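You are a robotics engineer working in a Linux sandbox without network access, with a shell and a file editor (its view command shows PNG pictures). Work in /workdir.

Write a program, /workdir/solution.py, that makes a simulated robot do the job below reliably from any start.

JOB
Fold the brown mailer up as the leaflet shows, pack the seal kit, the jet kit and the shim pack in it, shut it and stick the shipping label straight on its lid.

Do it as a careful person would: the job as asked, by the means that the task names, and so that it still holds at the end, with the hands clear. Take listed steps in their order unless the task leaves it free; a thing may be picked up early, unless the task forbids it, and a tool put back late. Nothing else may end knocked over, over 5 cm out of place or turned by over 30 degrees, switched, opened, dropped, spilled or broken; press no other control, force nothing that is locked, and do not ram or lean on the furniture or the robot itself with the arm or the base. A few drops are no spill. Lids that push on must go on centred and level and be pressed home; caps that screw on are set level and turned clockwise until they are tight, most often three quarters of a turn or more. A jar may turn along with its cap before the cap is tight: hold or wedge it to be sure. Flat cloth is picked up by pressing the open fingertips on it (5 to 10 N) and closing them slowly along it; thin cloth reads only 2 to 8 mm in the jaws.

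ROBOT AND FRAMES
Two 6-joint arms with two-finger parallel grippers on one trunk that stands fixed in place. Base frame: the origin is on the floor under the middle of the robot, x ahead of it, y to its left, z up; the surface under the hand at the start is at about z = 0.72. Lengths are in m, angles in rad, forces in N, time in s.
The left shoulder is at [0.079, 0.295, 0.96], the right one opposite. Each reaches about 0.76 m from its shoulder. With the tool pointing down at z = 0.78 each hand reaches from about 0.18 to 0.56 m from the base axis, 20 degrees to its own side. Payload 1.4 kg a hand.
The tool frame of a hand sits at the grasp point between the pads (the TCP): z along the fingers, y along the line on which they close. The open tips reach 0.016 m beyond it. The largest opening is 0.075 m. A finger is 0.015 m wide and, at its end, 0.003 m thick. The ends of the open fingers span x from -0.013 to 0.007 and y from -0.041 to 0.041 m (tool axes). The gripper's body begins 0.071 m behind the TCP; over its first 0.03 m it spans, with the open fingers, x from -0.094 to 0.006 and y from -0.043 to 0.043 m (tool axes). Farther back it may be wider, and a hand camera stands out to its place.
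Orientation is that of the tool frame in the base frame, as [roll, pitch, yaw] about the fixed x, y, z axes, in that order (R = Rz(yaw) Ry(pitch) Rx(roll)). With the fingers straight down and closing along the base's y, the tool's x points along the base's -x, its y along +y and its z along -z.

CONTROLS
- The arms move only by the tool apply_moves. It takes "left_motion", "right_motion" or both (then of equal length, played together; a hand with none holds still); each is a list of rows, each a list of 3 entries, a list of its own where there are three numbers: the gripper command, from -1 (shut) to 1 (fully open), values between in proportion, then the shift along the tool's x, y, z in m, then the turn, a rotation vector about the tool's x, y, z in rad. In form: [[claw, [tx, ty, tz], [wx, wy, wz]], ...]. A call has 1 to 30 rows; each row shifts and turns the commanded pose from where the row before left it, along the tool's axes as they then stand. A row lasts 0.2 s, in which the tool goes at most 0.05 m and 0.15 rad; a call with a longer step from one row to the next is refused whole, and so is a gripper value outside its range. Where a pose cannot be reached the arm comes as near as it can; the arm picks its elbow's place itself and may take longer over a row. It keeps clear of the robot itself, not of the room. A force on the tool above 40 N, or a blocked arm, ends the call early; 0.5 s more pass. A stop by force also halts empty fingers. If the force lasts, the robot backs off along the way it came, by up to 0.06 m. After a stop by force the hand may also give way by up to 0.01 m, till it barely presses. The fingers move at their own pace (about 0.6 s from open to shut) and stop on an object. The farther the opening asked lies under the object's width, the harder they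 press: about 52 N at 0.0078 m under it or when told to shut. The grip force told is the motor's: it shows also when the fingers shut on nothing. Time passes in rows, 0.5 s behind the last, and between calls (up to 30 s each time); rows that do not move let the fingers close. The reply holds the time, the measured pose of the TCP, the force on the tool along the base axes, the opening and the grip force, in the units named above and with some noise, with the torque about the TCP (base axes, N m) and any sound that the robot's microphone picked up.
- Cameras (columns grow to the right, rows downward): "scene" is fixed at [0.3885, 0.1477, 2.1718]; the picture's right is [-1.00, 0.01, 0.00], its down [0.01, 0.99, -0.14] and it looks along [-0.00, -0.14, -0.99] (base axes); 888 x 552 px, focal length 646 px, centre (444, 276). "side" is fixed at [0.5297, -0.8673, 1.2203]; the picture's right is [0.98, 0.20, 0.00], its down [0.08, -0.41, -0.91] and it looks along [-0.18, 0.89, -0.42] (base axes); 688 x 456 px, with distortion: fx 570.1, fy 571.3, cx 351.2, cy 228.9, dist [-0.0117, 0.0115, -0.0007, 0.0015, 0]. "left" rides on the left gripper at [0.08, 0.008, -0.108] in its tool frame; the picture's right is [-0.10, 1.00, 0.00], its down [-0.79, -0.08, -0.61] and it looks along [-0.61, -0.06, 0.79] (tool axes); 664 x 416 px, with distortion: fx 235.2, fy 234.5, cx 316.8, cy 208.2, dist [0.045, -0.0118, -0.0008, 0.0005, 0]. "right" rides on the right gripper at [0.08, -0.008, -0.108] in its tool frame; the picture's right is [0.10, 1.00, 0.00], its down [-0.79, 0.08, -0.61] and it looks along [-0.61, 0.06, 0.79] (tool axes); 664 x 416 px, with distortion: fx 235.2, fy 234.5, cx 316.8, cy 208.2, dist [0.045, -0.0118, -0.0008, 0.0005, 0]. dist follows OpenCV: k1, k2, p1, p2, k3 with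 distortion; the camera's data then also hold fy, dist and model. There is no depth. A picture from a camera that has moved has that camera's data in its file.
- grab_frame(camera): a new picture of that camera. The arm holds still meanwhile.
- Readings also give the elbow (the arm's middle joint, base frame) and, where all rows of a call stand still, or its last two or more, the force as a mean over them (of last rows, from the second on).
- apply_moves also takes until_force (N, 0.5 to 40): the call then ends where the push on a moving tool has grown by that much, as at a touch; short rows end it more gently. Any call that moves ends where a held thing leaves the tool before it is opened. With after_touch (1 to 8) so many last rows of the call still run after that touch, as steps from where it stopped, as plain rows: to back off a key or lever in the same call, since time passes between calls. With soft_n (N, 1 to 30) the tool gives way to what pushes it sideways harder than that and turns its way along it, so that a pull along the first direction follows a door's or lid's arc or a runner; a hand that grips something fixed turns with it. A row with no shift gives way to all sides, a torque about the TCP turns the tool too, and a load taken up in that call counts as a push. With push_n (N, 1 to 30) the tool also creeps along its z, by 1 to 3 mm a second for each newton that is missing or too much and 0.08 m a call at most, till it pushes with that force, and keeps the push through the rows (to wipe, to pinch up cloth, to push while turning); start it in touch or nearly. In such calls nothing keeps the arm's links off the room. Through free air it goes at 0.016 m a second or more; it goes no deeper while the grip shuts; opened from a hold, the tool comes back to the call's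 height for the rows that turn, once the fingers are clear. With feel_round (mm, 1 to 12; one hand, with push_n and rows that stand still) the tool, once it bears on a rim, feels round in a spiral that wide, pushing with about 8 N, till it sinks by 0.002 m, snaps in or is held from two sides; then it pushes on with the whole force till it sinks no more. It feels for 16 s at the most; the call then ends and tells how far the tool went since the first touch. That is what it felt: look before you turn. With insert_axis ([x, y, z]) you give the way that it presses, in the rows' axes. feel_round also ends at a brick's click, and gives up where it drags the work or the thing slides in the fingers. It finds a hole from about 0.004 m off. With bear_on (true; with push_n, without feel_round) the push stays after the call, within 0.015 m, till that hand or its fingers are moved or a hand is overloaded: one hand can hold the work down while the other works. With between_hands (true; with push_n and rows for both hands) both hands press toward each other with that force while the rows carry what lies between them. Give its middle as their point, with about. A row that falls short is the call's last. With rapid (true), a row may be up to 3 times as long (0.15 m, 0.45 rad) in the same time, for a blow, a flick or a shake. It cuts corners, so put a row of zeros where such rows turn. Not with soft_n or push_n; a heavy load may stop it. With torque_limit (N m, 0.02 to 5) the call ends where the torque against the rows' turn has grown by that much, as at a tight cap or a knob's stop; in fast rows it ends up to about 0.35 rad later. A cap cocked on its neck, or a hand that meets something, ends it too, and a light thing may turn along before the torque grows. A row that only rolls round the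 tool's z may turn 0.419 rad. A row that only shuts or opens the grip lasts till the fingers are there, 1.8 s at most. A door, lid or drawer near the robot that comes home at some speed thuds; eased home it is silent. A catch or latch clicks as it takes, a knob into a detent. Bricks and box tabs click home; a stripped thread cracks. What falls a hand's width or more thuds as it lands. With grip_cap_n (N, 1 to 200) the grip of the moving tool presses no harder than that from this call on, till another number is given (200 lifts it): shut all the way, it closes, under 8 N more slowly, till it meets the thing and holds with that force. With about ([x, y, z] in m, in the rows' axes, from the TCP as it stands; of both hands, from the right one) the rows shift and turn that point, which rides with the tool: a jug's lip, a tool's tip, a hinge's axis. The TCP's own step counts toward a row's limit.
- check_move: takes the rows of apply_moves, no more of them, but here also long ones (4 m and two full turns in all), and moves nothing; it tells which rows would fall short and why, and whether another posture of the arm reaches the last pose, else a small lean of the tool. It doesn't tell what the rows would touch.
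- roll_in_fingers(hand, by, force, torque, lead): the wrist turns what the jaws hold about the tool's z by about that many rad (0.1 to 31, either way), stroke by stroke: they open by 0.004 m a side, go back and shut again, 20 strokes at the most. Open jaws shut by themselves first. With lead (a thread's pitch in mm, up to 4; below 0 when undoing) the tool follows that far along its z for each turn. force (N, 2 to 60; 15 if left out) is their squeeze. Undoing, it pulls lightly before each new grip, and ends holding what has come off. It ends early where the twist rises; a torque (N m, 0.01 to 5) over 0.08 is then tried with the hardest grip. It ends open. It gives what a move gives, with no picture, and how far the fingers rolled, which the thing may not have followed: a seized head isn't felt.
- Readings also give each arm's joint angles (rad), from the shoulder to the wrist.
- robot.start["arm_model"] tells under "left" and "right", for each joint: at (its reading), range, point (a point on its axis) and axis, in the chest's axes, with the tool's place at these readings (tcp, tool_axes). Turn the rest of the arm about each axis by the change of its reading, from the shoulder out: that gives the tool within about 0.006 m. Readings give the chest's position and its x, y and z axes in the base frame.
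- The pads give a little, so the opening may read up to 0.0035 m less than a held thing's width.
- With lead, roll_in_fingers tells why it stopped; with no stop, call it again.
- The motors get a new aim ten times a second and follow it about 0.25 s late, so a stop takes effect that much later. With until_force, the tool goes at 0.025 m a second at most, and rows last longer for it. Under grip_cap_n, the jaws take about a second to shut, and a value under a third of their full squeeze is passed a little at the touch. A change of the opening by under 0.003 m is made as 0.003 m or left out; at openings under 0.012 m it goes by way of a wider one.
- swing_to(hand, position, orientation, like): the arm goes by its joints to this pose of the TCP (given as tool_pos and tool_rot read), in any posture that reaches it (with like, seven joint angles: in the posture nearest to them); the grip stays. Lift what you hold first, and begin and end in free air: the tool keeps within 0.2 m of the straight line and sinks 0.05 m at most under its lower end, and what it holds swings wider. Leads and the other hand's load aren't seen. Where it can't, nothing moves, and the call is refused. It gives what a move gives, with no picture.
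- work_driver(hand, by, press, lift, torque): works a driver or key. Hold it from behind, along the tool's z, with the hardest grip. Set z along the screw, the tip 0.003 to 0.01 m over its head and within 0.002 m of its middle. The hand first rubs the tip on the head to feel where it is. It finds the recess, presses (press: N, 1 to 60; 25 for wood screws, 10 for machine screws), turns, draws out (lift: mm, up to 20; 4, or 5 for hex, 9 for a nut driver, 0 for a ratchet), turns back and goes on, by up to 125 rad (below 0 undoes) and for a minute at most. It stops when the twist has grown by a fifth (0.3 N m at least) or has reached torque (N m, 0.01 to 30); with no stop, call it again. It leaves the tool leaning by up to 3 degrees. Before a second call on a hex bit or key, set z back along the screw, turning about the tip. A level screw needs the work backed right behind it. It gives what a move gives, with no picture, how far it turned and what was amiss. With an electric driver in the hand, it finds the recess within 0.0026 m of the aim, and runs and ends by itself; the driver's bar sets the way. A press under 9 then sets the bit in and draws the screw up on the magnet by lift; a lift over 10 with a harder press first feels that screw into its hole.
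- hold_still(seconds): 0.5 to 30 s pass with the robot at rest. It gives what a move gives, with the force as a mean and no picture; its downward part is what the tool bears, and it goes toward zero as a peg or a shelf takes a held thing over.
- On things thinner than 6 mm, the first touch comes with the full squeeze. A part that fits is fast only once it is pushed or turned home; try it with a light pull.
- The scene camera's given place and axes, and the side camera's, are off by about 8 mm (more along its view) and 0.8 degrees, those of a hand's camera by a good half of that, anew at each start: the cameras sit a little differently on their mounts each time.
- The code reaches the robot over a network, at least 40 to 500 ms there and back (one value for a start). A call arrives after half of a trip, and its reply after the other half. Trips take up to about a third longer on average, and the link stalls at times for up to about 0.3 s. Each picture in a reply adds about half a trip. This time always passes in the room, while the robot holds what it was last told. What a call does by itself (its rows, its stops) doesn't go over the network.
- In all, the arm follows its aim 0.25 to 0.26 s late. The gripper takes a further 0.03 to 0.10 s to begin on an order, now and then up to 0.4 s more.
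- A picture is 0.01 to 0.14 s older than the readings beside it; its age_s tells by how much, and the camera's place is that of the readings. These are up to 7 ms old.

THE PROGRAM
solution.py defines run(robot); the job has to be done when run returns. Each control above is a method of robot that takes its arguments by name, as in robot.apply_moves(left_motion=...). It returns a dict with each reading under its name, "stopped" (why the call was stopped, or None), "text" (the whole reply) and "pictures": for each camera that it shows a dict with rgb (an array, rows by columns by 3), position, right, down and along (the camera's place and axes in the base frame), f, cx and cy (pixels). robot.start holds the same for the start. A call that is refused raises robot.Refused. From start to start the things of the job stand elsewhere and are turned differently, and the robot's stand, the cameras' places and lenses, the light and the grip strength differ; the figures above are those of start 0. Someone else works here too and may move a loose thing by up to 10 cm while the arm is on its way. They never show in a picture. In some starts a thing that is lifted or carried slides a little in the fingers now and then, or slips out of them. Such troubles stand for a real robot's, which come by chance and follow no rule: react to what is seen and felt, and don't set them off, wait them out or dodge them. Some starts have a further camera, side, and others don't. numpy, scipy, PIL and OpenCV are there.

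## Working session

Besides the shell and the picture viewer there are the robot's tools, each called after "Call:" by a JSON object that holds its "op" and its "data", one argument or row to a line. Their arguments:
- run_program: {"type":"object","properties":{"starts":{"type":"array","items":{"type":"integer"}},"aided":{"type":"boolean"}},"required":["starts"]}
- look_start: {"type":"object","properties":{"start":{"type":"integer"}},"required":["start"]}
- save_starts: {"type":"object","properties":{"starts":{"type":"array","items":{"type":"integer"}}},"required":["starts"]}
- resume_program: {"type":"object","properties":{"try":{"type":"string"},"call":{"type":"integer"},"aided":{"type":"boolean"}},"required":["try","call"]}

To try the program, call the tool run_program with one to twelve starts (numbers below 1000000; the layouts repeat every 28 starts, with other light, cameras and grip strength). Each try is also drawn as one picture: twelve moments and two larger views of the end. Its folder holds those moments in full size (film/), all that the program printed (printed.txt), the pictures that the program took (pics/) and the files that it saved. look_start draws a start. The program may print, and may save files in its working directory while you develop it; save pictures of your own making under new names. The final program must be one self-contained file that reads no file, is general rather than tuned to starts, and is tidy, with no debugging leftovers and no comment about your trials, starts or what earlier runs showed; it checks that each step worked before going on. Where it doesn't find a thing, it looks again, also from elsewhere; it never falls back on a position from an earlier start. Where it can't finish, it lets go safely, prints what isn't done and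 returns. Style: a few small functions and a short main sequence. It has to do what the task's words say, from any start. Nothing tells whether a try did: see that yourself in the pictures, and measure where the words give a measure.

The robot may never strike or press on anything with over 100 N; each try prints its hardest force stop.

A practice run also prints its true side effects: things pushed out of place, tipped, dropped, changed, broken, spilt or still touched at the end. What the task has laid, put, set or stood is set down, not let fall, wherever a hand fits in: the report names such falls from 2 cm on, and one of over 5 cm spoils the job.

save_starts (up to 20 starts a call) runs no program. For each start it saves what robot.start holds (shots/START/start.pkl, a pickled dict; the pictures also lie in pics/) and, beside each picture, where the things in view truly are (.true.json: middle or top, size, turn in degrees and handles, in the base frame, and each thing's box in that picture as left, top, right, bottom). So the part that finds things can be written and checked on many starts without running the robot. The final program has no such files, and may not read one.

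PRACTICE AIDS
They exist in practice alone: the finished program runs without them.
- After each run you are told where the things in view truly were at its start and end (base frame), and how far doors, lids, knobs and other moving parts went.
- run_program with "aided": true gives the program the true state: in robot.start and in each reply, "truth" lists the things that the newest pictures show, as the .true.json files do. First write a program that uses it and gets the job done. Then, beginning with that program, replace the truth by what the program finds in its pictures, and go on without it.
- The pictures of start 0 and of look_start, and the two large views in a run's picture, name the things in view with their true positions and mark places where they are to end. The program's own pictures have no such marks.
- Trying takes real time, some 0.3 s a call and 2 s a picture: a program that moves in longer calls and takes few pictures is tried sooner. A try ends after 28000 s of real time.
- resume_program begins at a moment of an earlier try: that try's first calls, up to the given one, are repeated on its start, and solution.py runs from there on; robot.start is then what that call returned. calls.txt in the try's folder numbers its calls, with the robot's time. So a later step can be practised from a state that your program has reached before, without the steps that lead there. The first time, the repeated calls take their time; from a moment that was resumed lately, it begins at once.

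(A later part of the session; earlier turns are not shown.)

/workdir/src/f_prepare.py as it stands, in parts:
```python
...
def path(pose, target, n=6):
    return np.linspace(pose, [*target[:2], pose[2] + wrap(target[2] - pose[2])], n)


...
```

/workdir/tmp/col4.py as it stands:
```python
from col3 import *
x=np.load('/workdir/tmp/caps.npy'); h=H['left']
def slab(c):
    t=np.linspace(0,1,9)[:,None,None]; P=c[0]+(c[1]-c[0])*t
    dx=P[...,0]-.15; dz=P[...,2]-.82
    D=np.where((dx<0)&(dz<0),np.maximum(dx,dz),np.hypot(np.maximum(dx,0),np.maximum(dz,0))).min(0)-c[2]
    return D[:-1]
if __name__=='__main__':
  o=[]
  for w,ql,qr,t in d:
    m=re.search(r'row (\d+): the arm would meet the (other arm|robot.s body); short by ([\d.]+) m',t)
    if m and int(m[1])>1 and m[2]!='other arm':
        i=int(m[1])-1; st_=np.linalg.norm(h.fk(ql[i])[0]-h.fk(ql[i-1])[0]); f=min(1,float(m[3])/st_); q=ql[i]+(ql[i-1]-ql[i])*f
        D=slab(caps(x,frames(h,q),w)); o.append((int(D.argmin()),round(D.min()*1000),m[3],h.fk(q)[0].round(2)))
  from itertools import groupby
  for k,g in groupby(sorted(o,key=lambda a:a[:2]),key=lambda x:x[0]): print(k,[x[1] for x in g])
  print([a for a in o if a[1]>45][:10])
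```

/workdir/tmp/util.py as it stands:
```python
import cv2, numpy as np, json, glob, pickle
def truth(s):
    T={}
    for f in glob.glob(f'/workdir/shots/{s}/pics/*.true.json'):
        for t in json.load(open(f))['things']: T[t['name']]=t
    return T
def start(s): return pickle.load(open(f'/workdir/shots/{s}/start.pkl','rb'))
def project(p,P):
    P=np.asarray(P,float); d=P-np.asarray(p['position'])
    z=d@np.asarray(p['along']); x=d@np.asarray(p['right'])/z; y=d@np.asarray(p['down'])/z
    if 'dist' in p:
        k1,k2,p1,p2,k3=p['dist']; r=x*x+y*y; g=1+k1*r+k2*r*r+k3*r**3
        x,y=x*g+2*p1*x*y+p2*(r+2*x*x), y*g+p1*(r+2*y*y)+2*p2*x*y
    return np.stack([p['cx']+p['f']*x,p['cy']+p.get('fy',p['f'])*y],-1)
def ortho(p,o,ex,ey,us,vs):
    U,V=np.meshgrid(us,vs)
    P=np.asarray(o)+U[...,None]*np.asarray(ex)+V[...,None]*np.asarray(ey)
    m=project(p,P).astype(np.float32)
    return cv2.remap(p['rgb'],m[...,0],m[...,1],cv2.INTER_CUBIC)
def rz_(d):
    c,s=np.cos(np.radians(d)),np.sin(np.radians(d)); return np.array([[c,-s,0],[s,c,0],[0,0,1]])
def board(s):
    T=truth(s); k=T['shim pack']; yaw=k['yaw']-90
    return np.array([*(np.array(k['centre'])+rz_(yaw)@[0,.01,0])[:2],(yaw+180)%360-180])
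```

```bash
cd /workdir; cat dev/steps.py; cat dev/mock.py
```

```text
def across(s,out=0,front=0,yaw=0):
    "jaws close along u, the hand's back points to +v"
    return ry(s*out)@rx(front)@rz(90+s*yaw)@DOWN
def along(s,out=0,front=0,yaw=0):
    "jaws close along v, the hand's back points to the middle"
    return rx(front)@ry(s*out)@rz(90+s*(90-yaw))@DOWN
def hold(b,s,u=.088,v=.07,w=OPEN,lean=27,N=20,z=.10):
    R=along(s,lean); H=b.H[HAND[s]]
    b.mv(s,[b.here(s,rows=1),b.here(s,(0,0,.02))]*bool(H.F.any())+[at((s*u,v,z),R,w),at((s*u,v,.018),R,w),at((s*u,v,.003),R,w,step=.01),at((s*u,v,.003),R,w,F=(0,0,-N))],say='hold')
def lift(b,s,hinge,out,r,Rf,top=38,press=19,cap=12,z0=.10,say='',push=.012):
    hinge=np.array(hinge,float); out=np.array(out,float); w=min(OPEN,r+.012); back=r-w-push
    P=lambda d,z,l,**k:at(hinge+out*d+Z*z,Rf(l),w,out,**k)
    Q=lambda l,**k:at(hinge+out*back+Z*.0027,Rf(l),w,-out,**k)
    C=lambda **k:dict(Q(2,**k),y=Q(2)['y']*.3)
    b.mv(s,[P(r+.008,z0,7),P(r+.008,.012,7),P(r+.008,-.001,7,F=-3*Z,step=.008),P(r-push,-.001,7,F=-3*Z-2*out,step=.007),P(r-push,-.001,7,F=-3*Z-2*out)],say=say+' push')
    b.mv(s,[C(F=-press*Z-2*out,rows=3),C(F=-press*Z-2*out,grip=w-.005,rows=3)],say='shut',grip_cap_n=cap)
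    b.mv(s,[Q(-4,F=-press*Z,grip=w-.008),Q(-10,F=-press*Z,grip=0),Q(-top,F=-press*Z,grip=0),Q(-top,F=-press*Z,grip=0,rows=2)],say='turn',grip_cap_n=cap)
    held='watch' in b.r or b.r[HAND[s]+'_grip_width']>r-.02 or .62<b.done<1
    b.mv(s,[Q(-top,F=-8*Z,grip=OPEN,rows=2),Q(-top,grip=OPEN),b.here(s,(0,0,.015),w=OPEN),dict(P(r+.006,.06,5),w=OPEN)],say='off',grip_cap_n=200)
    b.track()
    return held
def flatten(b,s,hinge,out,r,Rf,N,lean=10,hold=2):
    hinge=np.array(hinge,float); out=np.array(out,float); q=r-.022
    P=lambda d,z,l,w=OPEN,**k:at(hinge+out*d+Z*z,Rf(l),w,out,**k)
    T=lambda a:N*(Z*cos(a)-out*sin(a))
    A=lambda a,l,w=.038,k=1,**o:P(q*cos(a)+.00135*sin(a),.00135+q*sin(a)-.00135*cos(a),l,w,F=k*T(a),**o)
    b.mv(s,[P(r+.008,.03,25),P(r+.006,.005,30),P(r-.016,.006,30,step=.012,F=.5*T(60)),P(r*cos(40)-.013,r*sin(40)-.018,30,step=.012,F=.8*T(50)),A(60,25,.05,step=.012),A(85,15,step=.015,rows=2)],say='shovel')
    b.mv(s,[A(a,lean) for a in(100,115,130)],say='flat')
    b.mv(s,[A(a,lean) for a in(145,160)]+[A(178,lean,k=1.8,rows=2),A(178,lean,k=1.8,rows=hold)],say='flat')
    b.mv(s,[A(165,lean,k=.5,rows=2),A(140,lean,k=.3),P(-q*.6,.10,lean,.038)],say='off')
def inner(b,s):
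    r=lift(b,s,(s*.181,-.015,0),s*U,.0695,lambda l:across(s,l,max(0,-l)*.3),36,say="inner"); b.fold[HAND[s]+" inner wall"]=14; return r
def ear_lift(b,s):
    return lift(b,s,(s*.1,.09,0),s*U,.058,lambda l:across(s,l,max(0,-l)*.4),40,19,10,say='ear')
def ear_flat(b,s):
    flatten(b,s,(s*.1,.09,0),s*U,.058,lambda l:across(s,l,max(0,l-5)*.8),3.2); b.fold[HAND[s]+' back ear']=93
def front_lift(b,s,u=.04):
    for r in(.071,.069): lift(b,s,(u,-.0615,0),-V,r,lambda l:along(s,max(0,-l)*.45,l),38,z0=.06,say='front')
    b.fold['front wall']=24
def front_fold(b,s,u=.03,r=.049,t=15):
    def G(a,w=0,da=0,dv=0,r=r,**k):
        g=pinch('front wall',{'front wall':a},s*u,-.0615-r,V*cos(t)-s*U*sin(t),-s*U*cos(t)-V*sin(t),0,**k)
        return at(g['p']+dv*V,rx(da)@g['R'],w,-V*sin(a)-Z*cos(a),**k)
    A=lambda v,z,w=.05,**k:at((s*u,v,z),G(58)['R'],w,-V,**k)
    b.mv(s,[A(-.15,.06),A(-.136,.013,step=.02),A(-.118,.011,step=.008)],say='under')
    b.mv(s,[dict(G(a,0,a-58),rows=2) for a in(30,45,58)]+[G(58,rows=2,F=-4*Z)],say='pinch',fold={'front wall':58})
    dv=.335-b.o[0]
    b.mv(s,[G(a,F=-5*Z) for a in(66,78,90)],say='turn',fold={'front wall':90})
    b.mv(s,[G(90,dv=dv,F=-2*Z-2*V,step=.02),G(90,dv=dv,F=-2*Z-2*V,rows=2)],say='pull')
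    b.o=b.o+b.M@((b.tip(HAND[s])-G(90)['p'])*[1,1,0] if 'watch' not in b.r else dv*V)
    b.mv(s,[G(a,F=-6*Z) for a in(90,100,110,120,131,131)],say='turn',fold={'front wall':131})
    def K(a,l,N,w=.032,**k): return at(on('front wall',{'front wall':a},s*u,-.0615-r,-.00135),rx(41-l)@G(131)['R'],w,-V,F=-N*Z+V*min(N,10)*.4*sin(a),**k)
    b.mv(s,[K(133,41,8,.02,rows=2),K(138,28,12),K(141,10,14),K(146,8,24,rows=2),K(150,8,32,rows=2),K(152,8,32,rows=10)],say='press',fold={'front wall':150})
    for a in(160,168):
        b.mv(s,[K(a,8,30,rows=15)],say='press',fold={'front wall':a})
    b.mv(s,[K(165,8,12,rows=2),K(150,8,4),K(130,8,2),K(110,5,1),K(92,0,0),K(88,0,0,.04),at((s*u,-.0615,.13),K(88,0,0)['R'],.04)],say='off',fold={'front wall':92})
def ear_grip(s,a,f,w=0,N=0,P=0,**k):
    d=V*cos(a+45)+Z*sin(a+45)
    return at(np.array([s*.099,.0615,.00135])+.054*d,across(s,0,f),w,F=-N*Z-s*P*U,**k)
def take_ear(b,s,a,f,du=0):
    g=ear_grip(s,a,f,.06); g['p']=g['p']+s*du*U
    b.mv(s,[dict(ear_grip(s,a,f+8,.06),p=g['p']+.05*Z-.01*V),g,ear_grip(s,a,f,0,rows=4)],say='pinch',grip_cap_n=200)
    if 'watch' not in b.r and b.r[HAND[s]+'_grip_width']<.001: raise RuntimeError('missed')
def turn_wall(b,s,a0,a1,f):
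    b.mv(s,[ear_grip(s,a,f+a-a0+4*min(1,(a-a0)/10),N=4) for a in np.linspace(a0,a1,6)],say='raise',fold={'back wall':a1})
def leave_ear(b,s):
    b.mv(s,[b.here(s,w=.03,rows=3),b.here(s,(s*.01,-.03,.05),w=.03)],say='leave')
def away(b,s,z=.13): b.mv(s,rise(b,s,z)+[at((s*.2,.02,z),across(s,15,15),.06)],say='away')
def pinch(name,fold,u,v,toward,back,w=0,z=0,**k):
    R,t=panel(name,fold); zz=np.array(toward,float); x=-np.array(back,float)
    return at(t+R@[u,v,z],R@np.c_[x,np.cross(zz,x),zz],w,**k)
def rise(b,s,z=.14,w=None):
    H=b.H[HAND[s]]; h=b.here(s); k={} if w is None else dict(w=w)
    return [b.here(s,rows=2)]*bool(H.F.any())+[b.here(s,(0,0,max(z-h['p'][2],.01)),**k)]
def press(b,s,u,v,R,w,N=18,z=.12):
    b.mv(s,rise(b,s,z)+[at((u,v,z),R,w),at((u,v,.018),R,w),at((u,v,.003),R,w,step=.01),at((u,v,.003),R,w,F=(0,0,-N))],say='hold')
def drag(b,x,y,yaw=-90,N=5,u=.15,v=-.01):
    M=b.M.T@rz(yaw); o=b.M.T@(np.array([x,y,TABLE])-b.o); ways={}
    for s,h in HAND.items():
        p=np.array([s*u,v,.003]); q=o+M@p; R=across(s,10,10); F=-N*Z+2.5*(q-p)/(np.linalg.norm(q-p)+.002)
        ways[h]=[[at(p+.1*Z,R,0),at(p+.015*Z,R,0),at(p,R,0,step=.01),at(p,R,0,F=-N*Z)],[at(q,M@R,0,F=F,rows=10),at(q,M@R,0,F=F,rows=2),at(q,M@R,0,rows=2),at(q+.11*Z,M@R,0)]]
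    for i in(0,1): b.go(**{h:w[i] for h,w in ways.items()},say='drag')
    if 'watch' in b.r: [t for t in b.r['truth'] if t['name']=='brown mailer'][0].update(centre=[x,y,.721],yaw=yaw)
    b.track()
def front_ear(b,s,fw=87,top=165,r=.038):
    n=HAND[s]+' front ear'; G=lambda a,w=0,d=.018,r=r,**k:pinch(n,{'front wall':fw,n:a},s*(.1+r),-.13+d,V,s*U,w,**k)
    b.fold[n]=-41
    b.mv(s,rise(b,s)+[G(20,OPEN,-.06,.008,z=-.028),G(20,OPEN,r=.008,z=-.028)],say='ear')
    b.mv(s,[G(20,.06,z=-.004),G(24,rows=4)],say='pinch',fold={n:24})
    b.mv(s,[G(a,F=-1.5*Z) for a in np.linspace(24,top,11)]+[G(top,rows=8)],say='twist',fold={n:top})
    b.mv(s,[G(a) for a in np.linspace(top,95,5)]+[G(95,.03,rows=3),G(95,.03,-.05)],say='off',fold={n:92})
def side_point(s,al,ph,r,v=0):
    be=np.interp(ph,[0,55,140,180],[0,14,95,90]); th=al+ph
    x=.0708*cos(al)+.0067*cos(al+be)+r*cos(th)+.00135*sin(th); z=.00135+.0708*sin(al)+.0067*sin(al+be)+r*sin(th)-.00135*cos(th)
    return np.array([s*(.1035+x),v,z])
def roll(b,s,H):
    R=lambda l,f:across(s,l,f); I=-s*U; me,other=HAND[s],HAND[-s]
    X=lambda x,z,**k:at((s*(.1035+x),-.015,z),R(42,25),0,**k)
    def C(al,ph,l,w,r=.038,n=3,t=0,**k):
        th=al+ph; k_=np.clip((al-15)/60,0,1)
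        return at(side_point(s,al,ph,r,-.015+.023*k_)+s*U*.003*np.clip((180-th)/60,0,1),R(l,25+14*k_),w,I,step=.014,F=n*(Z*cos(th)+I*sin(th))+t*(Z*sin(th)-I*cos(th)),**k)
    b.go(**{me:[X(.16,.1),X(.162,.014),X(.16,.006,rows=2),X(.135,.006,step=.012),X(.118,.018,step=.01,F=1.5*Z+2*I),X(.10,.03,step=.012,F=2*Z+2*I)],other:[H(85,0)]*3+[H(85,2)]},say='under')
    b.fold[me+' inner wall']=14
    for a,f,g in[(85,3,[(15,45,38,0),(25,42,34,0),(35,42,30,0),(50,42,25,0,.034),(65,40,20,0,.03),(78,42,15,.03,.026)]),(86,4,[(88,55,10,.05,.026,4),(90,75,8,.06,.028,5,1)]),(88,4,[(90,95,6,.065,.034,5,1),(90,115,4,.065,.042,5,1)]),(89,0,[(90,130,2,.06,.046,4),(90,145,0,.05,.05,4)]),(89,0,[(90,160,-2,.035,.052,3),(90,172,-4,.02,.052,1)])]:
        al,ph=g[-1][:2]; be=np.interp(ph,[0,55,140,180],[0,14,95,90])
        b.go(**{me:[C(*x) for x in g],other:[H(a,f)]},say=str(g[-1][:2]),fold={me+' outer wall':al,me+' wall top':be,me+' inner wall':ph-be})
def click(b,s,H):
    A=lambda w,N=0,z=.015,v=.014,**k:at((s*.102,v,z),across(s,-4,40),w,F=-N*Z,h=.08,**k)
    b.mv(s,[A(.02,0,.02,rows=2),A(0,0,.02,rows=6)],say='clamp',grip_cap_n=25); tab(b,s)
    b.mv(s,[A(.014,0,.02,rows=3),A(.014,0,rows=2),A(.014,10,rows=3)],say='seat'); tab(b,s)
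    for N in(12,16,20,24):
        for w in(0,.014):
            b.mv(s,[A(.014-w,N),A(w,N,rows=6)],say=f'press{N}',grip_cap_n=28); tab(b,s)
            done='click' in b.r['text']
            if done: break
        if done: break
    b.mv(s,[A(w,0,rows=3),A(.03,0,rows=3),A(.03,0,.1,v=-.02)],say='off',grip_cap_n=200); tab(b,s)
def need(b,n,lo,hi=999):
    if 'watch' in b.r: return
    if not any(t['name']=='brown mailer '+n for t in b.r['truth']): b.pic('scene','side')
    a=[t['now'] for t in b.r['truth'] if t['name']=='brown mailer '+n]
    if a and not lo<=a[0]<=hi: raise RuntimeError(f'{n} {a}')
def tab(b,s,t=''):
    if 'watch' in b.r: return
    try:
        a,c,d=[b.ang(HAND[s]+' '+n) for n in('outer wall','wall top','inner wall')]
        u=103.5+70.8*cos(a)+6.7*cos(a+c)+72.5*cos(a+c+d); z=1.35+70.8*sin(a)+6.7*sin(a+c)+72.5*sin(a+c+d)
        print('   ',t,a,c,d,f'tab u={u:.1f} z={z:.1f}',walls(b))
    except IndexError: print('   ',t,'unseen')
def walls(b):
    T={t['name'][13:]:np.array(t['centre']) for t in b.r['truth'] if 'centre' in t}; o=[]
    for k in('front','back'):
        z=[T[n][2]-.72135 for n in T if n.endswith(k+' ear')]; a=[t['now'] for t in b.r['truth'] if t['name'][13:]==k+' wall']
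        o.append(a[0] if a else None)
    return o
BOX={'front wall':90,'back wall':90,**{h+' '+n:a for h in HAND.values() for n,a in(('front ear',90),('back ear',90),('outer wall',90),('wall top',85),('inner wall',95))}}
def tuck_grip(s,ta=0,w=0,r=.046,L=0,t=40,u=.03,**k):
    return pinch('tuck flap',{**BOX,'lid':L,'tuck flap':ta},s*u,.2515+r,-V*cos(t)-s*U*sin(t),V*sin(t)-s*U*cos(t),w,**k)
def hold_tuck(b,s):
    b.track(); b.mv(s,rise(b,s,.16)+[at((s*.16,0,.26),tuck_grip(s)["R"],.045),tuck_grip(s,0,.045,.085,u=.06),tuck_grip(s,0,.045,rows=4),tuck_grip(s,rows=4),tuck_grip(s,F=-8*Z)],say='tuck',grip_cap_n=200)
    if 'watch' not in b.r and b.r[HAND[s]+'_grip_width']<.001: raise RuntimeError('missed')
def wing(b,s,r=.046,z=.142):
    R=along(s,57); n=HAND[s]+' lid wing'
    A=lambda u,v,w=.052,z=z,**k:at((s*u,v,z),R,w,-V,**k)
    C=lambda a:A(.0915+r*cos(a)+.003*sin(a),.0615-r*sin(a)+.005*cos(a),F=-3*(V*cos(a)+s*U*sin(a)),step=.012)
    b.mv(s,[A(.18,.0,z=.19),A(.18,.078,z=.175),A(.14,.078)],say='behind')
    b.mv(s,[C(a) for a in(0,20,40,60,75,90)],say='sweep',fold={n:90})
    b.mv(s,[A(.055,.0155,F=-3*s*U,step=.012),A(.055,.0155,F=-3*s*U)],say='in',fold={n:128})
    W=np.linspace(.052,.012,9); S=lambda w,**k:A(.055,np.interp(w,[.012,.04,.052],[.063,.063,.0675])-w,w,**k)
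    b.mv(s,[S(w) for w in W[1:]]+[S(W[-1],rows=6)],say='squeeze',fold={n:164},grip_cap_n=200)
    b.mv(s,[S(w) for w in W[-2::-2]]+[A(.055,.0155),A(.10,.0155,step=.015),A(.17,.0155)],say='off',fold={n:90})
def close(b,r=.046):
    def K(L,ta,l,w=.03,k=1,**o):
        N=.23/r*k; T=(.24-N*(.119*cos(ta)+r))/(.119*sin(ta)); a=L+ta
        return at(on('tuck flap',{**BOX,'lid':L,'tuck flap':ta},.0,.2515+r,-.00135),along(1,20,l),w,V,F=N*(-V*cos(a)-Z*sin(a))+T*(Z*cos(a)-V*sin(a)),**o)
    P=lambda L,N=0,h=0,**o:at(on('lid',{**BOX,'lid':L},-.025,.1326+.034,-.00135)+h*Z,along(-1,45,-8),0,F=-N*(Z+.3*V*cos(L)),**o)
    b.mv(1,[tuck_grip(1,a,F=-4*Z) for a in np.linspace(0,75,6)],say='turn',fold={'tuck flap':75})
    b.mv(1,[K(2,80,72,.016,rows=2),K(5,92,58),K(15,95,48)],say='open',fold={'tuck flap':95,'lid':15})
    b.go(right=[K(30,92,45,k=.8,step=.012),K(45,88,45,k=.65,step=.012),K(45,88,45,k=.65)],left=[dict(P(45,h=.1),p=P(45)['p']+[-.12,.02,.08],rows=3)],say='down',fold={'tuck flap':88,'lid':45})
    b.mv(-1,[P(45,h=.04),P(45,h=.008,step=.015),P(48,4,step=.006)],say='land')
    b.go(right=[K(47,100,45,step=.008),K(49,114,45,step=.008),K(49,114,45)],left=[P(48,4),P(49,6)],say='tuck in',fold={'tuck flap':114,'lid':49})
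    b.go(right=[K(58,113,45,rows=3),K(68,110,45,rows=3)],left=[P(58,8,rows=3),P(68,9,rows=3)],say='enter',fold={'tuck flap':110,'lid':68})
    b.go(right=[b.here(1,(0,-.015,.01),rows=2),b.here(1,(.02,-.03,.08),rows=3)],left=[P(75,12,rows=2),P(90,16,rows=3),P(90,16,rows=3)],say='shut',fold={'tuck flap':90,'lid':90})
    b.mv(-1,[P(90,0,rows=2),P(90,0,.08)],say='off')
def pack(b,name,u):
    t=[t for t in b.r['truth'] if t['name']==name][0]; w=t['size'][1]; c=np.array(t['centre'])-.003*Z
    H=b.H['left']; yaw=(t['yaw']+90)%180-90
    for tilt in(0,8,16,24):
        R=rz(yaw-90)@across(1,-tilt*np.sign(yaw)*1,32)
        if H.ik(c+.06*Z,R,H.q)[1]<1e-4 and H.ik(c,R,H.q)[1]<1e-4 and H.ik(c+[.015,0,0],R,H.q)[1]<1e-4: break
    print(name,tilt)
    b.mv(-1,[b.W(at((-.25,-.02,.12),across(1,0,32),w+.022)),at(c+.09*Z,R,w+.022),at(c+.03*Z,R,w+.022,step=.02),at(c+.03*Z,R,w+.022,rows=2),at(c,R,w+.022,step=.01),at(c-.002*Z,R,w+.022,rows=3),at(c-.002*Z,R,0,rows=6)],world=True,say='grip',grip_cap_n=15)
    s=np.sign(u); P=across(1,-12*s,32)
    b.mv(-1,[at(c+.03*Z,R,0,step=.015),at(c+.1*Z,R,0),b.W(at((-.25,-.02,.115),P,0)),b.W(at((u,-.003,.105),P,0)),b.W(at((u,-.003,.105),P,0,rows=2))],world=True,say='over')
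    z=.012 if s else .016
    b.mv(-1,[at((u,-.003,.035),P,0,step=.02),at((u,-.003,z),P,0,step=.008),at((u,-.003,z),P,0,rows=2),at((u,-.003,z),P,w+.007,rows=4)],say='down')
    b.mv(-1,[at((u,-.003,.04),P,w+.007,step=.015),at((u,-.003,.11),P,w+.007),at((-.17,-.003,.12),P,w+.007)],say='up')
    b.pic('scene'); t=[t for t in b.r['truth'] if t['name']==name]
    if t: print(name,b.M.T@(t[0]['centre']-b.o),t[0]['yaw'],t[0]['tilt'])
def lab(b):
    if 'watch' in b.r: return
    t=[t for t in b.r['truth'] if t['name']=='shipping label']
    if t: t=t[0]; print('   label',1000*b.M.T@(t['centre']-b.o),t['yaw'],t['tilt'],t['foot_top_z'])
def label(b,u=.02,top=.0725):
    t=[t for t in b.r['truth'] if t['name']=='shipping label'][0]; M=rz(t['yaw']+90); c=np.array(t['centre']); G=lambda p:ry(p-90)@rz(90)@DOWN
    L=lambda d,z,w,p=25,**k:at(c+M@[d,0,z],M@G(p),w,**k)
    b.mv(1,[L(-.07,.1,.03,30),L(-.07,.02,.03),L(-.033,0,.03,step=.012),L(-.033,0,.03,rows=3),L(-.033,0,0,rows=4)],world=True,say='pinch',grip_cap_n=200)
    b.mv(1,[L(-.04,.015,0,step=.005),L(-.06,.08,0)],world=True,say='lift'); lab(b)
    P=lambda v,z,w=0,p=36,**k:at((u,v,top+z),rz(90)@G(p),w,**k)
    b.mv(1,[P(-.028,.08),P(-.026,.05),P(-.026,.05,rows=3)],say='over'); lab(b)
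    b.mv(1,[P(-.030,.025,step=.008),P(-.033,.004,step=.006),P(-.033,.004,rows=3)],say='lay'); lab(b); b.pic('side')
    Q=lambda v,z=0,N=0,w=0,du=0,**k:at((u+du,v,top+z),along(-1,35,0,45),w,F=-N*Z,**k)
    b.mv(-1,[Q(.035,.06),Q(.035,.015),Q(.035,0,step=.008),Q(.035,0,8,rows=3),Q(.035,.01,rows=2),Q(.018,.01),Q(.018,0,rows=2),Q(.018,0,8,rows=3),Q(.018,.01,rows=2),Q(0,.01),Q(0,rows=2),Q(0,0,14,rows=3)],say='press'); lab(b)
    b.mv(1,[P(-.033,.006,.01,rows=3),P(-.055,.006,.01,40,step=.005),P(-.055,.006,.01,40,rows=3)],say='slide'); lab(b)
    b.mv(1,[P(-.07,.006,.01,50,step=.01),P(-.07,.05,.01,50)],say='slide'); lab(b); b.pic('side')
    b.mv(-1,[Q(0,rows=3),Q(0,.02,step=.01),Q(0,.05,du=-.08),Q(0,.012,du=-.08),Q(0,du=-.08,step=.008),Q(0,0,15,du=-.08)],say='hold'); lab(b)
    W=lambda v,z=0,N=0,w=0,T=0,**k:at((u,v,top+z),along(1,25,0,45),w,F=-N*Z+T*V,**k)
    b.mv(1,[W(0,.06),W(.035,.015),W(.035,step=.008),W(.035,0,6),W(-.041,0,6,T=-5,step=.008),W(-.041,0,6,T=-5,rows=2),W(-.041,rows=2),W(-.041,.06)],say='wipe'); lab(b)
    b.mv(-1,[Q(0,du=-.08,rows=3),Q(0,.08,du=-.15)],say='off'); b.pic('side','scene'); lab(b)
"""dry run of solution.py: kinematics and clearances only"""
import sys, runpy, numpy as np, io, contextlib, traceback
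sys.path.insert(0,'/workdir/tmp')
from util import start, truth
from col3 import caps, frames, segd
from col4 import slab
X=np.load('/workdir/tmp/caps.npy')
s=int(sys.argv[1]); g=runpy.run_path('/workdir/solution.py'); warn=[]
import geo
def watch(b,plans,say,f0,f1):
    card(b,plans,say,f0,f1)
    n=len(next(iter(plans.values()))); worst=(999,); ws=(999,)
    for i in range(n):
        c={h:caps(X,frames(H,plans[h][i][1] if h in plans else H.cmd),H.w) for h,H in b.H.items()}
        D=segd(c['left'],c['right']); worst=min(worst,(round(D.min()*1000),i,*map(int,np.unravel_index(D.argmin(),D.shape))))  if D.min()<.009*1+.012 else worst
        for h in plans:
            D=slab(c[h]); ws=min(ws,(round(D.min()*1000),i,int(D.argmin()))) if D.min()<.035 else ws
    if len(worst)>1 or (len(worst)==1 and False): warn.append(f'{say} arm-arm {worst} of {n}')
    if len(ws)>1: warn.append(f'{say} slab {ws} of {n}')
def card(b,plans,say,f0,f1):
    for h,p in plans.items():
        o={}
        for i in sorted(set(range(len(p)-1,-1,-2))):
            f={k:f0.get(k,0)+(f1[k]-f0.get(k,0))*(i+1)/len(p) for k in f1}
            C=geo.cloud(b.H[h],p[i][0],max(p[i][2],.003),b.o,b.M); C.pop('tip')
            for t in OBST:
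                for k,P in C.items():
                    Q=np.abs((b.o+P@b.M.T-t['centre'])@geo.rz(t['yaw']))-np.array(t['size'])/2; d=round(1000*(np.linalg.norm(np.maximum(Q,0),axis=1).min()-.033*(k=='wrist')))
                    if d<12: n=k+':'+t['name'][:7]; o[n]=min(o.get(n,(99,)),(d,i))
            for k,d in geo.clear(C,f,.005).items(): o[k]=min(o.get(k,(99,)),(d,i))
        if o: warn.append(f'{say} {h[0]}/{len(p)} '+' '.join(f'{k}={d}@{i}' for k,(d,i) in o.items()))
OBST=[t for n,t in truth(s).items() if n in('label feeder','shipping label','parts order board')]
class Mock:
    class Refused(Exception): pass
    def __init__(m):
        m.start=start(s); m.start['truth']=list(truth(s).values()); m.t=0; m.n=0; m.start['watch']=watch
        m.start['truth']=[t for t in m.start['truth'] if 'now' not in t]+[{'name':'brown mailer '+n,'now':45.} for n in ['front wall','back wall','lid','lid tuck']+[a+' '+b for a in('left','right') for b in('back ear','front ear','outer wall','wall top','inner wall','lid wing')]]
    def rep(m):
        r=dict(m.start); r['stopped']=None; r['text']=''; return r
    def apply_moves(m,**k):
        n=len(k.get('left_motion') or k.get('right_motion')); m.t+=.2*n+.8; m.n+=1
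        for h in('left','right'):
            for row in k.get(h+'_motion') or []:
                assert np.linalg.norm(row[1])<=.05 and np.linalg.norm(row[2])<=.15,row
        return m.rep()
    def check_move(m,**k): return m.rep()
    def grab_frame(m,camera): m.t+=1; return m.rep()
    def hold_still(m,seconds): m.t+=seconds; return m.rep()
m=Mock(); buf=io.StringIO()
try:
    with contextlib.redirect_stdout(buf): g['run'](m)
except Exception as e:
    print([l[:20] for l in buf.getvalue().split('\n')[-3:]]); print([f'{f.name}:{f.lineno}' for f in traceback.extract_tb(e.__traceback__)][1:],repr(e))
print('\n'.join(warn)); print('mock time',round(m.t),'calls',m.n)
```

```bash
cd /workdir; cat tmp/util.py; sed -n 1,40p tmp/col3.py; sed -n 1,25p tmp/col4.py; cat tmp/geo.py; cat dev/card.py | head -5; python -c "
import sys; sys.path.insert(0,'tmp')
from util import *
import json
for n,t in truth(3).items(): print(n,{k:v for k,v in t.items() if k not in('name','box')})
print(start(3).keys())
"
```

```text
import cv2, numpy as np, json, glob, pickle
def truth(s):
    T={}
    for f in glob.glob(f'/workdir/shots/{s}/pics/*.true.json'):
        for t in json.load(open(f))['things']: T[t['name']]=t
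    return T
def start(s): return pickle.load(open(f'/workdir/shots/{s}/start.pkl','rb'))
def project(p,P):
    P=np.asarray(P,float); d=P-np.asarray(p['position'])
    z=d@np.asarray(p['along']); x=d@np.asarray(p['right'])/z; y=d@np.asarray(p['down'])/z
    if 'dist' in p:
        k1,k2,p1,p2,k3=p['dist']; r=x*x+y*y; g=1+k1*r+k2*r*r+k3*r**3
        x,y=x*g+2*p1*x*y+p2*(r+2*x*x), y*g+p1*(r+2*y*y)+2*p2*x*y
    return np.stack([p['cx']+p['f']*x,p['cy']+p.get('fy',p['f'])*y],-1)
def ortho(p,o,ex,ey,us,vs):
    U,V=np.meshgrid(us,vs)
    P=np.asarray(o)+U[...,None]*np.asarray(ex)+V[...,None]*np.asarray(ey)
    m=project(p,P).astype(np.float32)
    return cv2.remap(p['rgb'],m[...,0],m[...,1],cv2.INTER_CUBIC)
def rz_(d):
    c,s=np.cos(np.radians(d)),np.sin(np.radians(d)); return np.array([[c,-s,0],[s,c,0],[0,0,1]])
def board(s):
    T=truth(s); k=T['shim pack']; yaw=k['yaw']-90
    return np.array([*(np.array(k['centre'])+rz_(yaw)@[0,.01,0])[:2],(yaw+180)%360-180])
"""fit capsule model of the controller's arm-arm check"""
from col import *
from scipy.optimize import least_squares
def frames(H,q):
    R=np.eye(3); t=np.zeros(3); o=[]
    for i in range(6):
        Ri=rotv(H.ax[i]*(q[i]-H.at[i])); t=t+R@(H.pt[i]-Ri@H.pt[i]); R=R@Ri; o.append((R,t))
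    p,Rt,P,A=H.fk(q); c5=p+Rt@[-.044,0,-.1663]
    F5=np.c_[A[4],np.cross(A[5],A[4]),A[5]]          # link 5: x = j5 axis, z = j6 axis (up the hand)
    F4=np.c_[A[4],A[3],np.cross(A[4],A[3])]          # link 4
    e=(P[3]-P[2]); e-=A[3]*(e@A[3]); e/=np.linalg.norm(e); F3=np.c_[e,A[3],np.cross(e,A[3])]
    e=(P[2]-P[1]); e-=A[3]*(e@A[3]); e/=np.linalg.norm(e); F2=np.c_[e,A[3],np.cross(e,A[3])]
    ce=P[2]+A[3]*((P[3]-P[2])@A[3])
    return [(Rt,p),(F5,c5),(F4,c5),(F3,P[3]),(F2,ce)]
# frame, a, b, r, mirror(finger)
X0=[(0,[-.002,.002,.012],[-.01,.012,-.06],.008,1),(0,[-.006,.002,.008],[-.06,.012,-.05],.008,1),
    (0,[-.02,-.025,-.085],[-.02,.025,-.085],.025,0),(0,[-.075,-.025,-.08],[-.075,.025,-.08],.025,0),
    (0,[-.044,0,-.10],[-.044,0,-.12],.02,0),(0,[.0,0,-.12],[.08,0,-.12],.015,0),
    (1,[-.015,0,0],[.015,0,0],.03,0),(2,[.045,0,0],[.07,0,0],.032,0),(2,[0,-.02,.074],[0,.02,.074],.033,0),(2,[.05,0,0],[.03,0,.07],.02,0),
    (3,[0,0,0],[-.25,0,0],.035,0),(4,[0,0,0],[-.26,0,0],.04,0)]
x0=np.array([[*a,*b,r] for f,a,b,r,m in X0])
def caps(x,Fr,w):
    A=[];B=[];r=[]
    for (f,_,_,_,m),v in zip(X0,x):
        R,p=Fr[f]
        for s in((1,-1) if m else (1,)):
            o=np.array([0,w/2*m,0]); k=np.array([1,s,1])
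            A.append(p+R@((v[:3]+o)*k)); B.append(p+R@((v[3:6]+o)*k)); r.append(v[6])
    return np.array(A),np.array(B),np.array(r)
def segd(a,b):
    p,d1=a[0][:,None],(a[1]-a[0])[:,None]; q,d2=b[0][None],(b[1]-b[0])[None]; r=p-q
    A=(d1*d1).sum(-1); E=(d2*d2).sum(-1); F=(d2*r).sum(-1); C=(d1*r).sum(-1); B=(d1*d2).sum(-1)
    s=np.clip((B*F-C*E)/(A*E-B*B+1e-12),0,1); t=np.clip((B*s+F)/E,0,1); s=np.clip((B*t-C)/A,0,1)
    return np.linalg.norm(r+s[...,None]*d1-t[...,None]*d2,axis=-1)-a[2][:,None]-b[2][None]
if __name__=='__main__':
    h=H['left']; Fr=frames(h,h.q); P=h.fk(h.q)[2]; print('j4 in link4',(P[3]-Fr[2][1])@Fr[2][0],'j5',(P[4]-Fr[2][1])@Fr[2][0])
    X0[8]=(2,[(P[3]-Fr[2][1])@Fr[2][0]][0]+[0,-.02,0],[(P[3]-Fr[2][1])@Fr[2][0]][0]+[0,.02,0],.035,0); x0[8,:3]=X0[8][1]; x0[8,3:6]=X0[8][2]
    S=[]
    for w,ql,qr,t in d:
        m=re.search(r'row (\d+): the arm would meet the (other arm|robot.s body); short by ([\d.]+) m',t)
from col3 import *
x=np.load('/workdir/tmp/caps.npy'); h=H['left']
def slab(c):
    t=np.linspace(0,1,9)[:,None,None]; P=c[0]+(c[1]-c[0])*t
    dx=P[...,0]-.15; dz=P[...,2]-.82
    D=np.where((dx<0)&(dz<0),np.maximum(dx,dz),np.hypot(np.maximum(dx,0),np.maximum(dz,0))).min(0)-c[2]
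    return D[:-1]
if __name__=='__main__':
  o=[]
  for w,ql,qr,t in d:
    m=re.search(r'row (\d+): the arm would meet the (other arm|robot.s body); short by ([\d.]+) m',t)
    if m and int(m[1])>1 and m[2]!='other arm':
        i=int(m[1])-1; st_=np.linalg.norm(h.fk(ql[i])[0]-h.fk(ql[i-1])[0]); f=min(1,float(m[3])/st_); q=ql[i]+(ql[i-1]-ql[i])*f
        D=slab(caps(x,frames(h,q),w)); o.append((int(D.argmin()),round(D.min()*1000),m[3],h.fk(q)[0].round(2)))
  from itertools import groupby
  for k,g in groupby(sorted(o,key=lambda a:a[:2]),key=lambda x:x[0]): print(k,[x[1] for x in g])
  print([a for a in o if a[1]>45][:10])
import sys; sys.path[:0]=['/workdir/tmp','/workdir/dev']
import numpy as np, cv2
from lib2 import *
exec(open('/workdir/dev/card.py').read())
from col3 import caps, frames, segd
from col4 import slab
X=np.load('/workdir/tmp/caps.npy')
def box(x,y,h,d=.008):
    g=[np.linspace(a,b,max(2,int((b-a)/d)+1)) for a,b in(x,y,h)]; P=np.stack(np.meshgrid(*g),-1).reshape(-1,3)
    return P[np.any([(P[:,i]==g[i][0])|(P[:,i]==g[i][-1]) for i in range(3)],0)]*[1,1,-1]
RIG={'body':box((-.094,.006),(-.043,.043),(.087,.11)),'motor':box((-.075,-.015),(-.03,.03),(.11,.16)),'cam':np.r_[box((.068,.098),(-.022,.022),(.122,.152)),box((-.01,.07),(-.01,.01),(.135,.15))]}
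def hand(w):
    o={'tip':[],'fing':[]}
    for h in np.arange(0,.086,.003):
        t=np.interp(h,[0,.025,.07],[.003,.007,.023]); x0=np.interp(h,[0,.055,.072,.085],[-.008,-.062,-.105,-.105])
        for x in np.linspace(x0,.004,int((.004-x0)/.005)+2):
            for y in(w/2,min(w/2+t,.046)): o['tip' if h<.026 else 'fing']+=[(x,y,-h),(x,-y,-h)]
    return {**{k:np.array(v) for k,v in o.items()},**RIG}
_H={}
def cloud(H,q,w,o=np.zeros(3),M=np.eye(3)):
    w=round(w,3)
    if w not in _H: _H[w]=hand(w)
    p,R=H.true(q); out={k:(p+P@R.T-o)@M for k,P in _H[w].items()}
    A,B,r=caps(X,frames(H,q+H.off),w); out['wrist']=(np.concatenate([A[8:13]+(B[8:13]-A[8:13])*t for t in np.linspace(0,1,7)])-o)@M
    return out
def pdist(P,name,fold):
    R,t=panel(name,fold); Q=(P-t)@R; O=np.array(PANELS[name][3]); E=np.roll(O,-1,0)-O
    D=Q[:,None,:2]-O[None]; s=np.clip((D*E).sum(-1)/(E*E).sum(-1),0,1); d=np.linalg.norm(D-s[...,None]*E,axis=-1).min(1)
    c=E[:,0]*D[...,1]-E[:,1]*D[...,0]; ins=(c>=0).all(1)|(c<=0).all(1)
    return np.hypot(np.where(ins,0,d),Q[:,2])-.00135
ab=lambda n:''.join(w[0] for w in n.split()) if ' ' in n else n
def clear(C,fold,lim=.006,skip=()):
    o={}
    for k,P in C.items():
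        m=.033 if k=='wrist' else 0
        for n in PANELS:
            if n in skip: continue
            d=pdist(P,n,fold).min()-m
            if d<lim: o[k+':'+ab(n)]=round(d*1000)
        if P[:,2].min()-m<lim and k!='tip': o[k+':table']=round((P[:,2].min()-m)*1000)
    return o
def armarm(Hs,qs,ws):
    c=[caps(X,frames(H,q),w) for H,q,w in zip(Hs,qs,ws)]; D=segd(*c); return D.min(),np.unravel_index(D.argmin(),D.shape)
def slabd(H,q,w): return slab(caps(X,frames(H,q),w)).min()
def view(Cs,fold,az,el,size=420,sc=900,c=(0,0,.09)):
    R=rx(el-90)@rz(az); im=np.full((size,size,3),255,np.uint8); f=lambda P:(((np.asarray(P)-c)@R.T)[...,:2]*[sc,-sc]+size/2).astype(np.int32)
    for n,(_,_,_,O) in PANELS.items(): cv2.polylines(im,[f([on(n,fold,*p) for p in O])],True,(20,90,160),1,cv2.LINE_AA)
    for C,col in zip(Cs,[(0,0,200),(200,0,0)]):
        for k,P in C.items():
            for a in f(P[::(1 if k=='wrist' else 2)]): cv2.circle(im,tuple(map(int,a)),int(.033*sc) if k=='wrist' else 0,tuple(min(255,x+(170 if k=='wrist' else 0)) for x in col),1)
    return im
def arms(s=24):
    st=pickle.load(open(f'/workdir/shots/{s}/start.pkl','rb')); return {k:Hand(st,h,[0]*6) for k,h in HAND.items()}
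def solve(H,w,o,M=rz(-90),q=None):
    q,e=H.ik(o+M@w['p'],M@w['R'],H.q if q is None else q); return q,e
def both(half): return half+[(-u,v) for u,v in half[::-1]]
PANELS={'base':(None,U,0,both([(.1035,-.0615),(.1035,.0615)])),
 'front wall':('base',-V,.0615,both([(.1,-.1325),(.1,-.0615)])),
 'back wall':('base',V,.0615,both([(.1,.0615),(.1,.1326)])),
 'lid':('back wall',V,.1326,both([(.0915,.1326),(.0915,.2515)])),
brown mailer {'centre': [0.275, -0.105, 0.721], 'size': [0.206, 0.123, 0.003], 'yaw': -89.0, 'tilt': 0, 'foot_top_z': [0.72, 0.723]}
seal kit {'centre': [0.385, 0.393, 0.74], 'size': [0.09, 0.052, 0.016], 'yaw': 178.0, 'tilt': 0, 'foot_top_z': [0.732, 0.748]}
brown mailer inside {'top': [0.279, -0.105, 0.723], 'size': [0.162, 0.096], 'yaw': -89.0}
jet kit {'centre': [0.379, 0.233, 0.74], 'size': [0.085, 0.05, 0.016], 'yaw': 178.0, 'tilt': 0, 'foot_top_z': [0.732, 0.748]}
shim pack {'centre': [0.382, 0.313, 0.74], 'size': [0.075, 0.045, 0.016], 'yaw': 178.0, 'tilt': 0, 'foot_top_z': [0.732, 0.748]}
shipping label {'centre': [0.471, -0.33, 0.795], 'size': [0.06, 0.09, 0.0], 'yaw': -95.0, 'tilt': 0, 'foot_top_z': [0.794, 0.796]}
brown mailer left inner wall {'centre': [0.271, 0.111, 0.721], 'handles': [[0.271, 0.139, 0.721]], 'moves': 'turns', 'axis': [1.0, 0.02, 0.0], 'pivot': [0.272, 0.076, 0.721], 'now': 0.0, 'shut_open': [90.0, 0.0]}
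parts order board {'centre': [0.372, 0.314, 0.734], 'size': [0.24, 0.13, 0.028], 'yaw': 88.0, 'tilt': 0, 'foot_top_z': [0.72, 0.748]}
brown mailer back wall {'centre': [0.372, -0.103, 0.721], 'moves': 'turns', 'axis': [0.02, -1.0, 0.0], 'pivot': [0.337, -0.104, 0.721], 'now': -0.0, 'shut_open': [90.0, 0.0]}
brown mailer left wall top {'centre': [0.272, 0.073, 0.721], 'moves': 'turns', 'axis': [1.0, 0.02, 0.0], 'pivot': [0.272, 0.07, 0.721], 'now': 0.0, 'shut_open': [90.0, 0.0]}
brown mailer left back ear {'centre': [0.368, 0.025, 0.721], 'handles': [[0.364, 0.046, 0.721]], 'moves': 'turns', 'axis': [1.0, 0.02, 0.0], 'pivot': [0.371, -0.003, 0.721], 'now': 0.0, 'shut_open': [90.0, 0.0]}
brown mailer left outer wall {'centre': [0.273, 0.034, 0.721], 'moves': 'turns', 'axis': [1.0, 0.02, 0.0], 'pivot': [0.273, -0.001, 0.721], 'now': 0.0, 'shut_open': [90.0, 0.0]}
brown mailer front wall {'centre': [0.179, -0.107, 0.721], 'moves': 'turns', 'axis': [-0.02, 1.0, 0.0], 'pivot': [0.214, -0.106, 0.721], 'now': 0.0, 'shut_open': [90.0, 0.0]}
brown mailer right back ear {'centre': [0.373, -0.23, 0.721], 'handles': [[0.37, -0.252, 0.721]], 'moves': 'turns', 'axis': [-1.0, -0.02, 0.0], 'pivot': [0.375, -0.203, 0.721], 'now': 0.0, 'shut_open': [90.0, 0.0]}
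brown mailer right outer wall {'centre': [0.278, -0.244, 0.721], 'moves': 'turns', 'axis': [-1.0, -0.02, 0.0], 'pivot': [0.277, -0.208, 0.721], 'now': 0.0, 'shut_open': [90.0, 0.0]}
brown mailer lid {'centre': [0.468, -0.101, 0.721], 'moves': 'turns', 'axis': [0.02, -1.0, 0.0], 'pivot': [0.408, -0.102, 0.721], 'now': -0.0, 'shut_open': [90.0, 0.0]}
dict_keys(['stopped', 'text', 'time_s', 'left_tool_pos', 'left_tool_rot', 'left_force', 'left_moment', 'left_grip_width', 'left_gripper_force', 'left_joint angles', 'left_elbow', 'right_tool_pos', 'right_tool_rot', 'right_force', 'right_moment', 'right_grip_width', 'right_gripper_force', 'right_joint angles', 'right_elbow', 'chest position', 'chest axes', 'pictures', 'arm_model'])
```

```bash
cd /workdir; ls runs/070 runs/070/* | head -40; head -30 runs/070/*/calls.txt | cut -c1-220; cat dev/lib2.py | sed -n 60,149p | cut -c1-260
```

```text
                m=int(max(np.linalg.norm(b-a)/.046,np.linalg.norm(logr(A.T@B))/.14))+1
                out+=[(q,c0+(c-c0)*j/m,w['w'],f) for j in range(1,m+1)]; c0=c
            p,R,F=p1,R1,F1; y=s.y=w['y']
        return out
    def rows(s,plan):
        out=[]; p,R=s.fk(s.cmd)[:2]
        for q,c,w,f in plan:
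            p1,R1=s.fk(c)[:2]; out.append([float(w/.0375-1),(R.T@(p1-p)).tolist(),logr(R.T@R1).tolist()]); p,R=p1,R1
        s.q,s.cmd,s.w,s.F=plan[-1]
        return out
SHORT={'front wall':'F','back wall':'B','lid':'LID','lid tuck':'TK'}
class Bot:
    def __init__(s,robot,off):
        s.robot=robot; s.r=robot.start; s.seen={}; s.fold={}
        st=pickle.load(open('/workdir/shots/24/start.pkl','rb'))
        s.H={h:Hand(st,h,off[h]) for h in('left','right')}
        if any(t['name']=='brown mailer' for t in s.r.get('truth',[])): s.locate()
    def locate(s):
        t=[t for t in s.r['truth'] if t['name']=='brown mailer'][0]
        s.o=np.array([*t['centre'][:2],TABLE]); s.M=rz(t['yaw'])
    def W(s,w): return dict(w,p=s.o+s.M@w['p'],R=s.M@w['R'],F=s.M@w['F'])
    def tip(s,h):
        p,R=s.H[h].true(np.array(s.r[h+'_joint angles'])[K6]); return s.M.T@(p-s.o)
    def here(s,side,d=(0,0,0),**k):
        H=s.H[HAND[side]]; p,R=H.true(H.q); k.setdefault('w',H.w); return at(s.M.T@(p-s.o)+d,s.M.T@R,**k)
    def go(s,step=.035,world=False,say='',fold={},**ways):
        opts={k:ways.pop(k) for k in list(ways) if k not in('left','right')}
        plans={h:s.H[h].plan([w if world else s.W(w) for w in way],step) for h,way in ways.items()}
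        n=max(map(len,plans.values()))
        plans={h:[p[min(i,len(p)-1)] for i in range(n)] for h,p in plans.items()}
        f0=dict(s.fold); s.fold.update(fold)
        if 'watch' in s.r: s.r['watch'](s,plans,say,f0,s.fold)
        s.done=1
        for i in range(0,n,30):
            rows={h+'_motion':s.H[h].rows(p[i:i+30]) for h,p in plans.items()}
            s.r=s.robot.apply_moves(**rows,**opts)
            if 'short' in s.r['text']: raise RuntimeError(say+s.r['text'][-400:]+s.sound())
            if s.r['stopped']: 
                print('STOP',n,s.r['stopped'][:70])
                for h,H in s.H.items(): H.q=H.cmd=np.array(s.r[h+'_joint angles'])[K6]; H.F=np.zeros(3)
                s.done=(i+int(s.r['stopped'].split('row ')[1].split()[0].strip(':,')))/n
                if not opts.get('until_force') and 'left the tool' not in s.r['stopped']: raise RuntimeError('stop')
                break
            if s.sound(): print(s.sound())
        if say=='': return
        t=[t for t in s.r.get('truth',[]) if t['name']=='brown mailer']
        print(say,end=' ')
        for h in ways:
            c=s.M.T@(s.H[h].true(s.H[h].q)[0]-s.o); t=s.tip(h); f=lambda x:','.join(f'{a:.0f}' for a in x)
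            print(h[0],f(t*1000),'e',f((t-c)*1000),'F',f(s.M.T@s.r[h+'_force']),f"w{s.r[h+'_grip_width']*1000:.0f}",end=' ')
        print(s.state())
    def sound(s):
        return ' '.join(l for l in s.r['text'].split('\n') if l and not l.startswith(('left_','right_','time_s','chest','left joints','right joints')))[:300]
    def state(s):
        o=[]
        for t in s.r.get('truth',[]):
            n=t['name']
            if n=='brown mailer':
                d=s.M.T@(np.array(t['centre'])-s.o)*1000; y=(t['yaw']-np.degrees(np.arctan2(s.M[1,0],s.M[0,0]))+180)%360-180
                o.append(f"M{d[0]:.0f},{d[1]:.0f},{d[2]:.0f}/{y:.0f}/{t['tilt']}")
            elif 'now' in t:
                n=n[13:]; n=SHORT.get(n,''.join(w[0] for w in n.split()))
                if abs(t['now']-s.seen.get(n,0))>1.4: o.append(n+f"={t['now']:.0f}"); s.seen[n]=t['now']
        return ' '.join(o)
    def track(s):
        if not any(t['name']=='brown mailer' for t in s.r['truth']): s.pic('scene')
        s.locate()
    def pic(s,*cs):
        for c in cs:
            x=s.robot.grab_frame(camera=c)
            if 'truth' in x: s.r['truth']=x['truth']; print('pic',s.state())
        return x['pictures'][c]
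    def wait(s,t):
        s.r=s.robot.hold_still(seconds=t); print('wait',s.state())
    def ang(s,n): return [t['now'] for t in s.r['truth'] if t['name']=='brown mailer '+n][0]
    def mv(s,side,way,**k): s.go(**{HAND[side]:way},**k)
    def ck(s,name):
        pickle.dump(({h:(H.q,H.cmd,H.w,H.F) for h,H in s.H.items()},s.o,s.M,s.seen,s.robot.n,s.fold),open(f'ck_{name}.pkl','wb')); print('CK',name,s.robot.n,'sim',s.r['time_s'],'real',round(time.time()-T0))
class Count:
    def __init__(s,robot,n=0): s.r=robot; s.n=n; s.start=robot.start
    def __getattr__(s,k):
        def f(**a): s.n+=1; return getattr(s.r,k)(**a)
        return f
def begin(robot,run=None,ck=None):
    b=Bot(Count(robot),OFF24)
    if ck:
        Q,b.o,b.M,b.seen,b.robot.n,b.fold=pickle.load(open(f'/workdir/runs/{run:03d}_start24/ck_{ck}.pkl','rb'))
        for h,x in Q.items(): H=b.H[h]; H.q,H.cmd,H.w,H.F=x
    return b
OFF24={'right':[-.19,.87,-.45,2.09,2.52,3.08],'left':[-.47,.16,.56,.23,.88,5.01]}ls: cannot access 'runs/070': No such file or directory
ls: cannot access 'runs/070/*': No such file or directory
head: cannot open 'runs/070/*/calls.txt' for reading: No such file or directory
```

```bash
cd /workdir; ls runs | tail -8; ls runs/070_start24 runs/070_start24/pics | head -40; head -8 runs/070_start24/calls.txt | cut -c1-220; tail -5 runs/070_start24/calls.txt | cut -c1-200; du -sh runs; df -h . | tail -1; python -c "
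import sys; sys.path.insert(0,'tmp')
from util import *
for n,t in list(truth(3).items())[16:]: print(n,{k:v for k,v in t.items() if k not in('name','box')})
print(start(3)['text'])
"
```

```text
071_start13
071_start20
071_start23
071_start24
071_start6
072_start13
072_start24
072_start6
runs/070_start24:
calls.txt
ck_q.pkl
film
film.png
pics
printed.txt
solution.py

runs/070_start24/pics:
221_side.json
221_side.png
222_scene.json
222_scene.png
229_side.json
229_side.png
234_side.json
234_side.png
239_side.json
239_side.png
240_scene.json
240_scene.png
1 2.3 s apply_moves
2 7.8 s apply_moves
3 9.7 s apply_moves
4 11.6 s apply_moves
5 13.4 s apply_moves
6 16.7 s apply_moves
7 23.4 s apply_moves
8 26.0 s apply_moves
184 511.3 s apply_moves
185 512.1 s apply_moves
186 514.2 s apply_moves
187 514.4 s grab_frame
188 514.6 s grab_frame
736M	runs
/dev/vda        252G  2.4G   79G   3% /
time_s: 0.0
left_tool_pos: [0.3502, 0.1832, 0.9562]
left_tool_rot: [-3.138, 0.0, -3.141]
left_force: [0.1, -0.5, 0.1]
left_moment: [-0.01, -0.01, -0.01]
left_grip_width: 0.0749
left_gripper_force: 0.0
left_joint angles: [0.335, 0.316, 0.0, 1.553, 1.272, 1.567, 0.335]
left_elbow: [0.156, 0.2659, 1.2111]
right_tool_pos: [0.3148, -0.1055, 0.9835]
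right_tool_rot: [-3.135, -0.014, -3.14]
right_force: [-0.4, 0.5, -0.2]
right_moment: [0.01, 0.05, 0.01]
right_grip_width: 0.0749
right_gripper_force: 0.1
right_joint angles: [0.576, 0.342, 0.0, 1.412, 1.401, 1.569, 0.574]
right_elbow: [0.151, -0.2411, 1.2088]
chest position: [-0.0, 0.0, 0.9598]
chest axes: [[1.0, 0.0, 0.0], [0.0, 1.0, 0.0], [0.0, 0.0, 1.0]]
```

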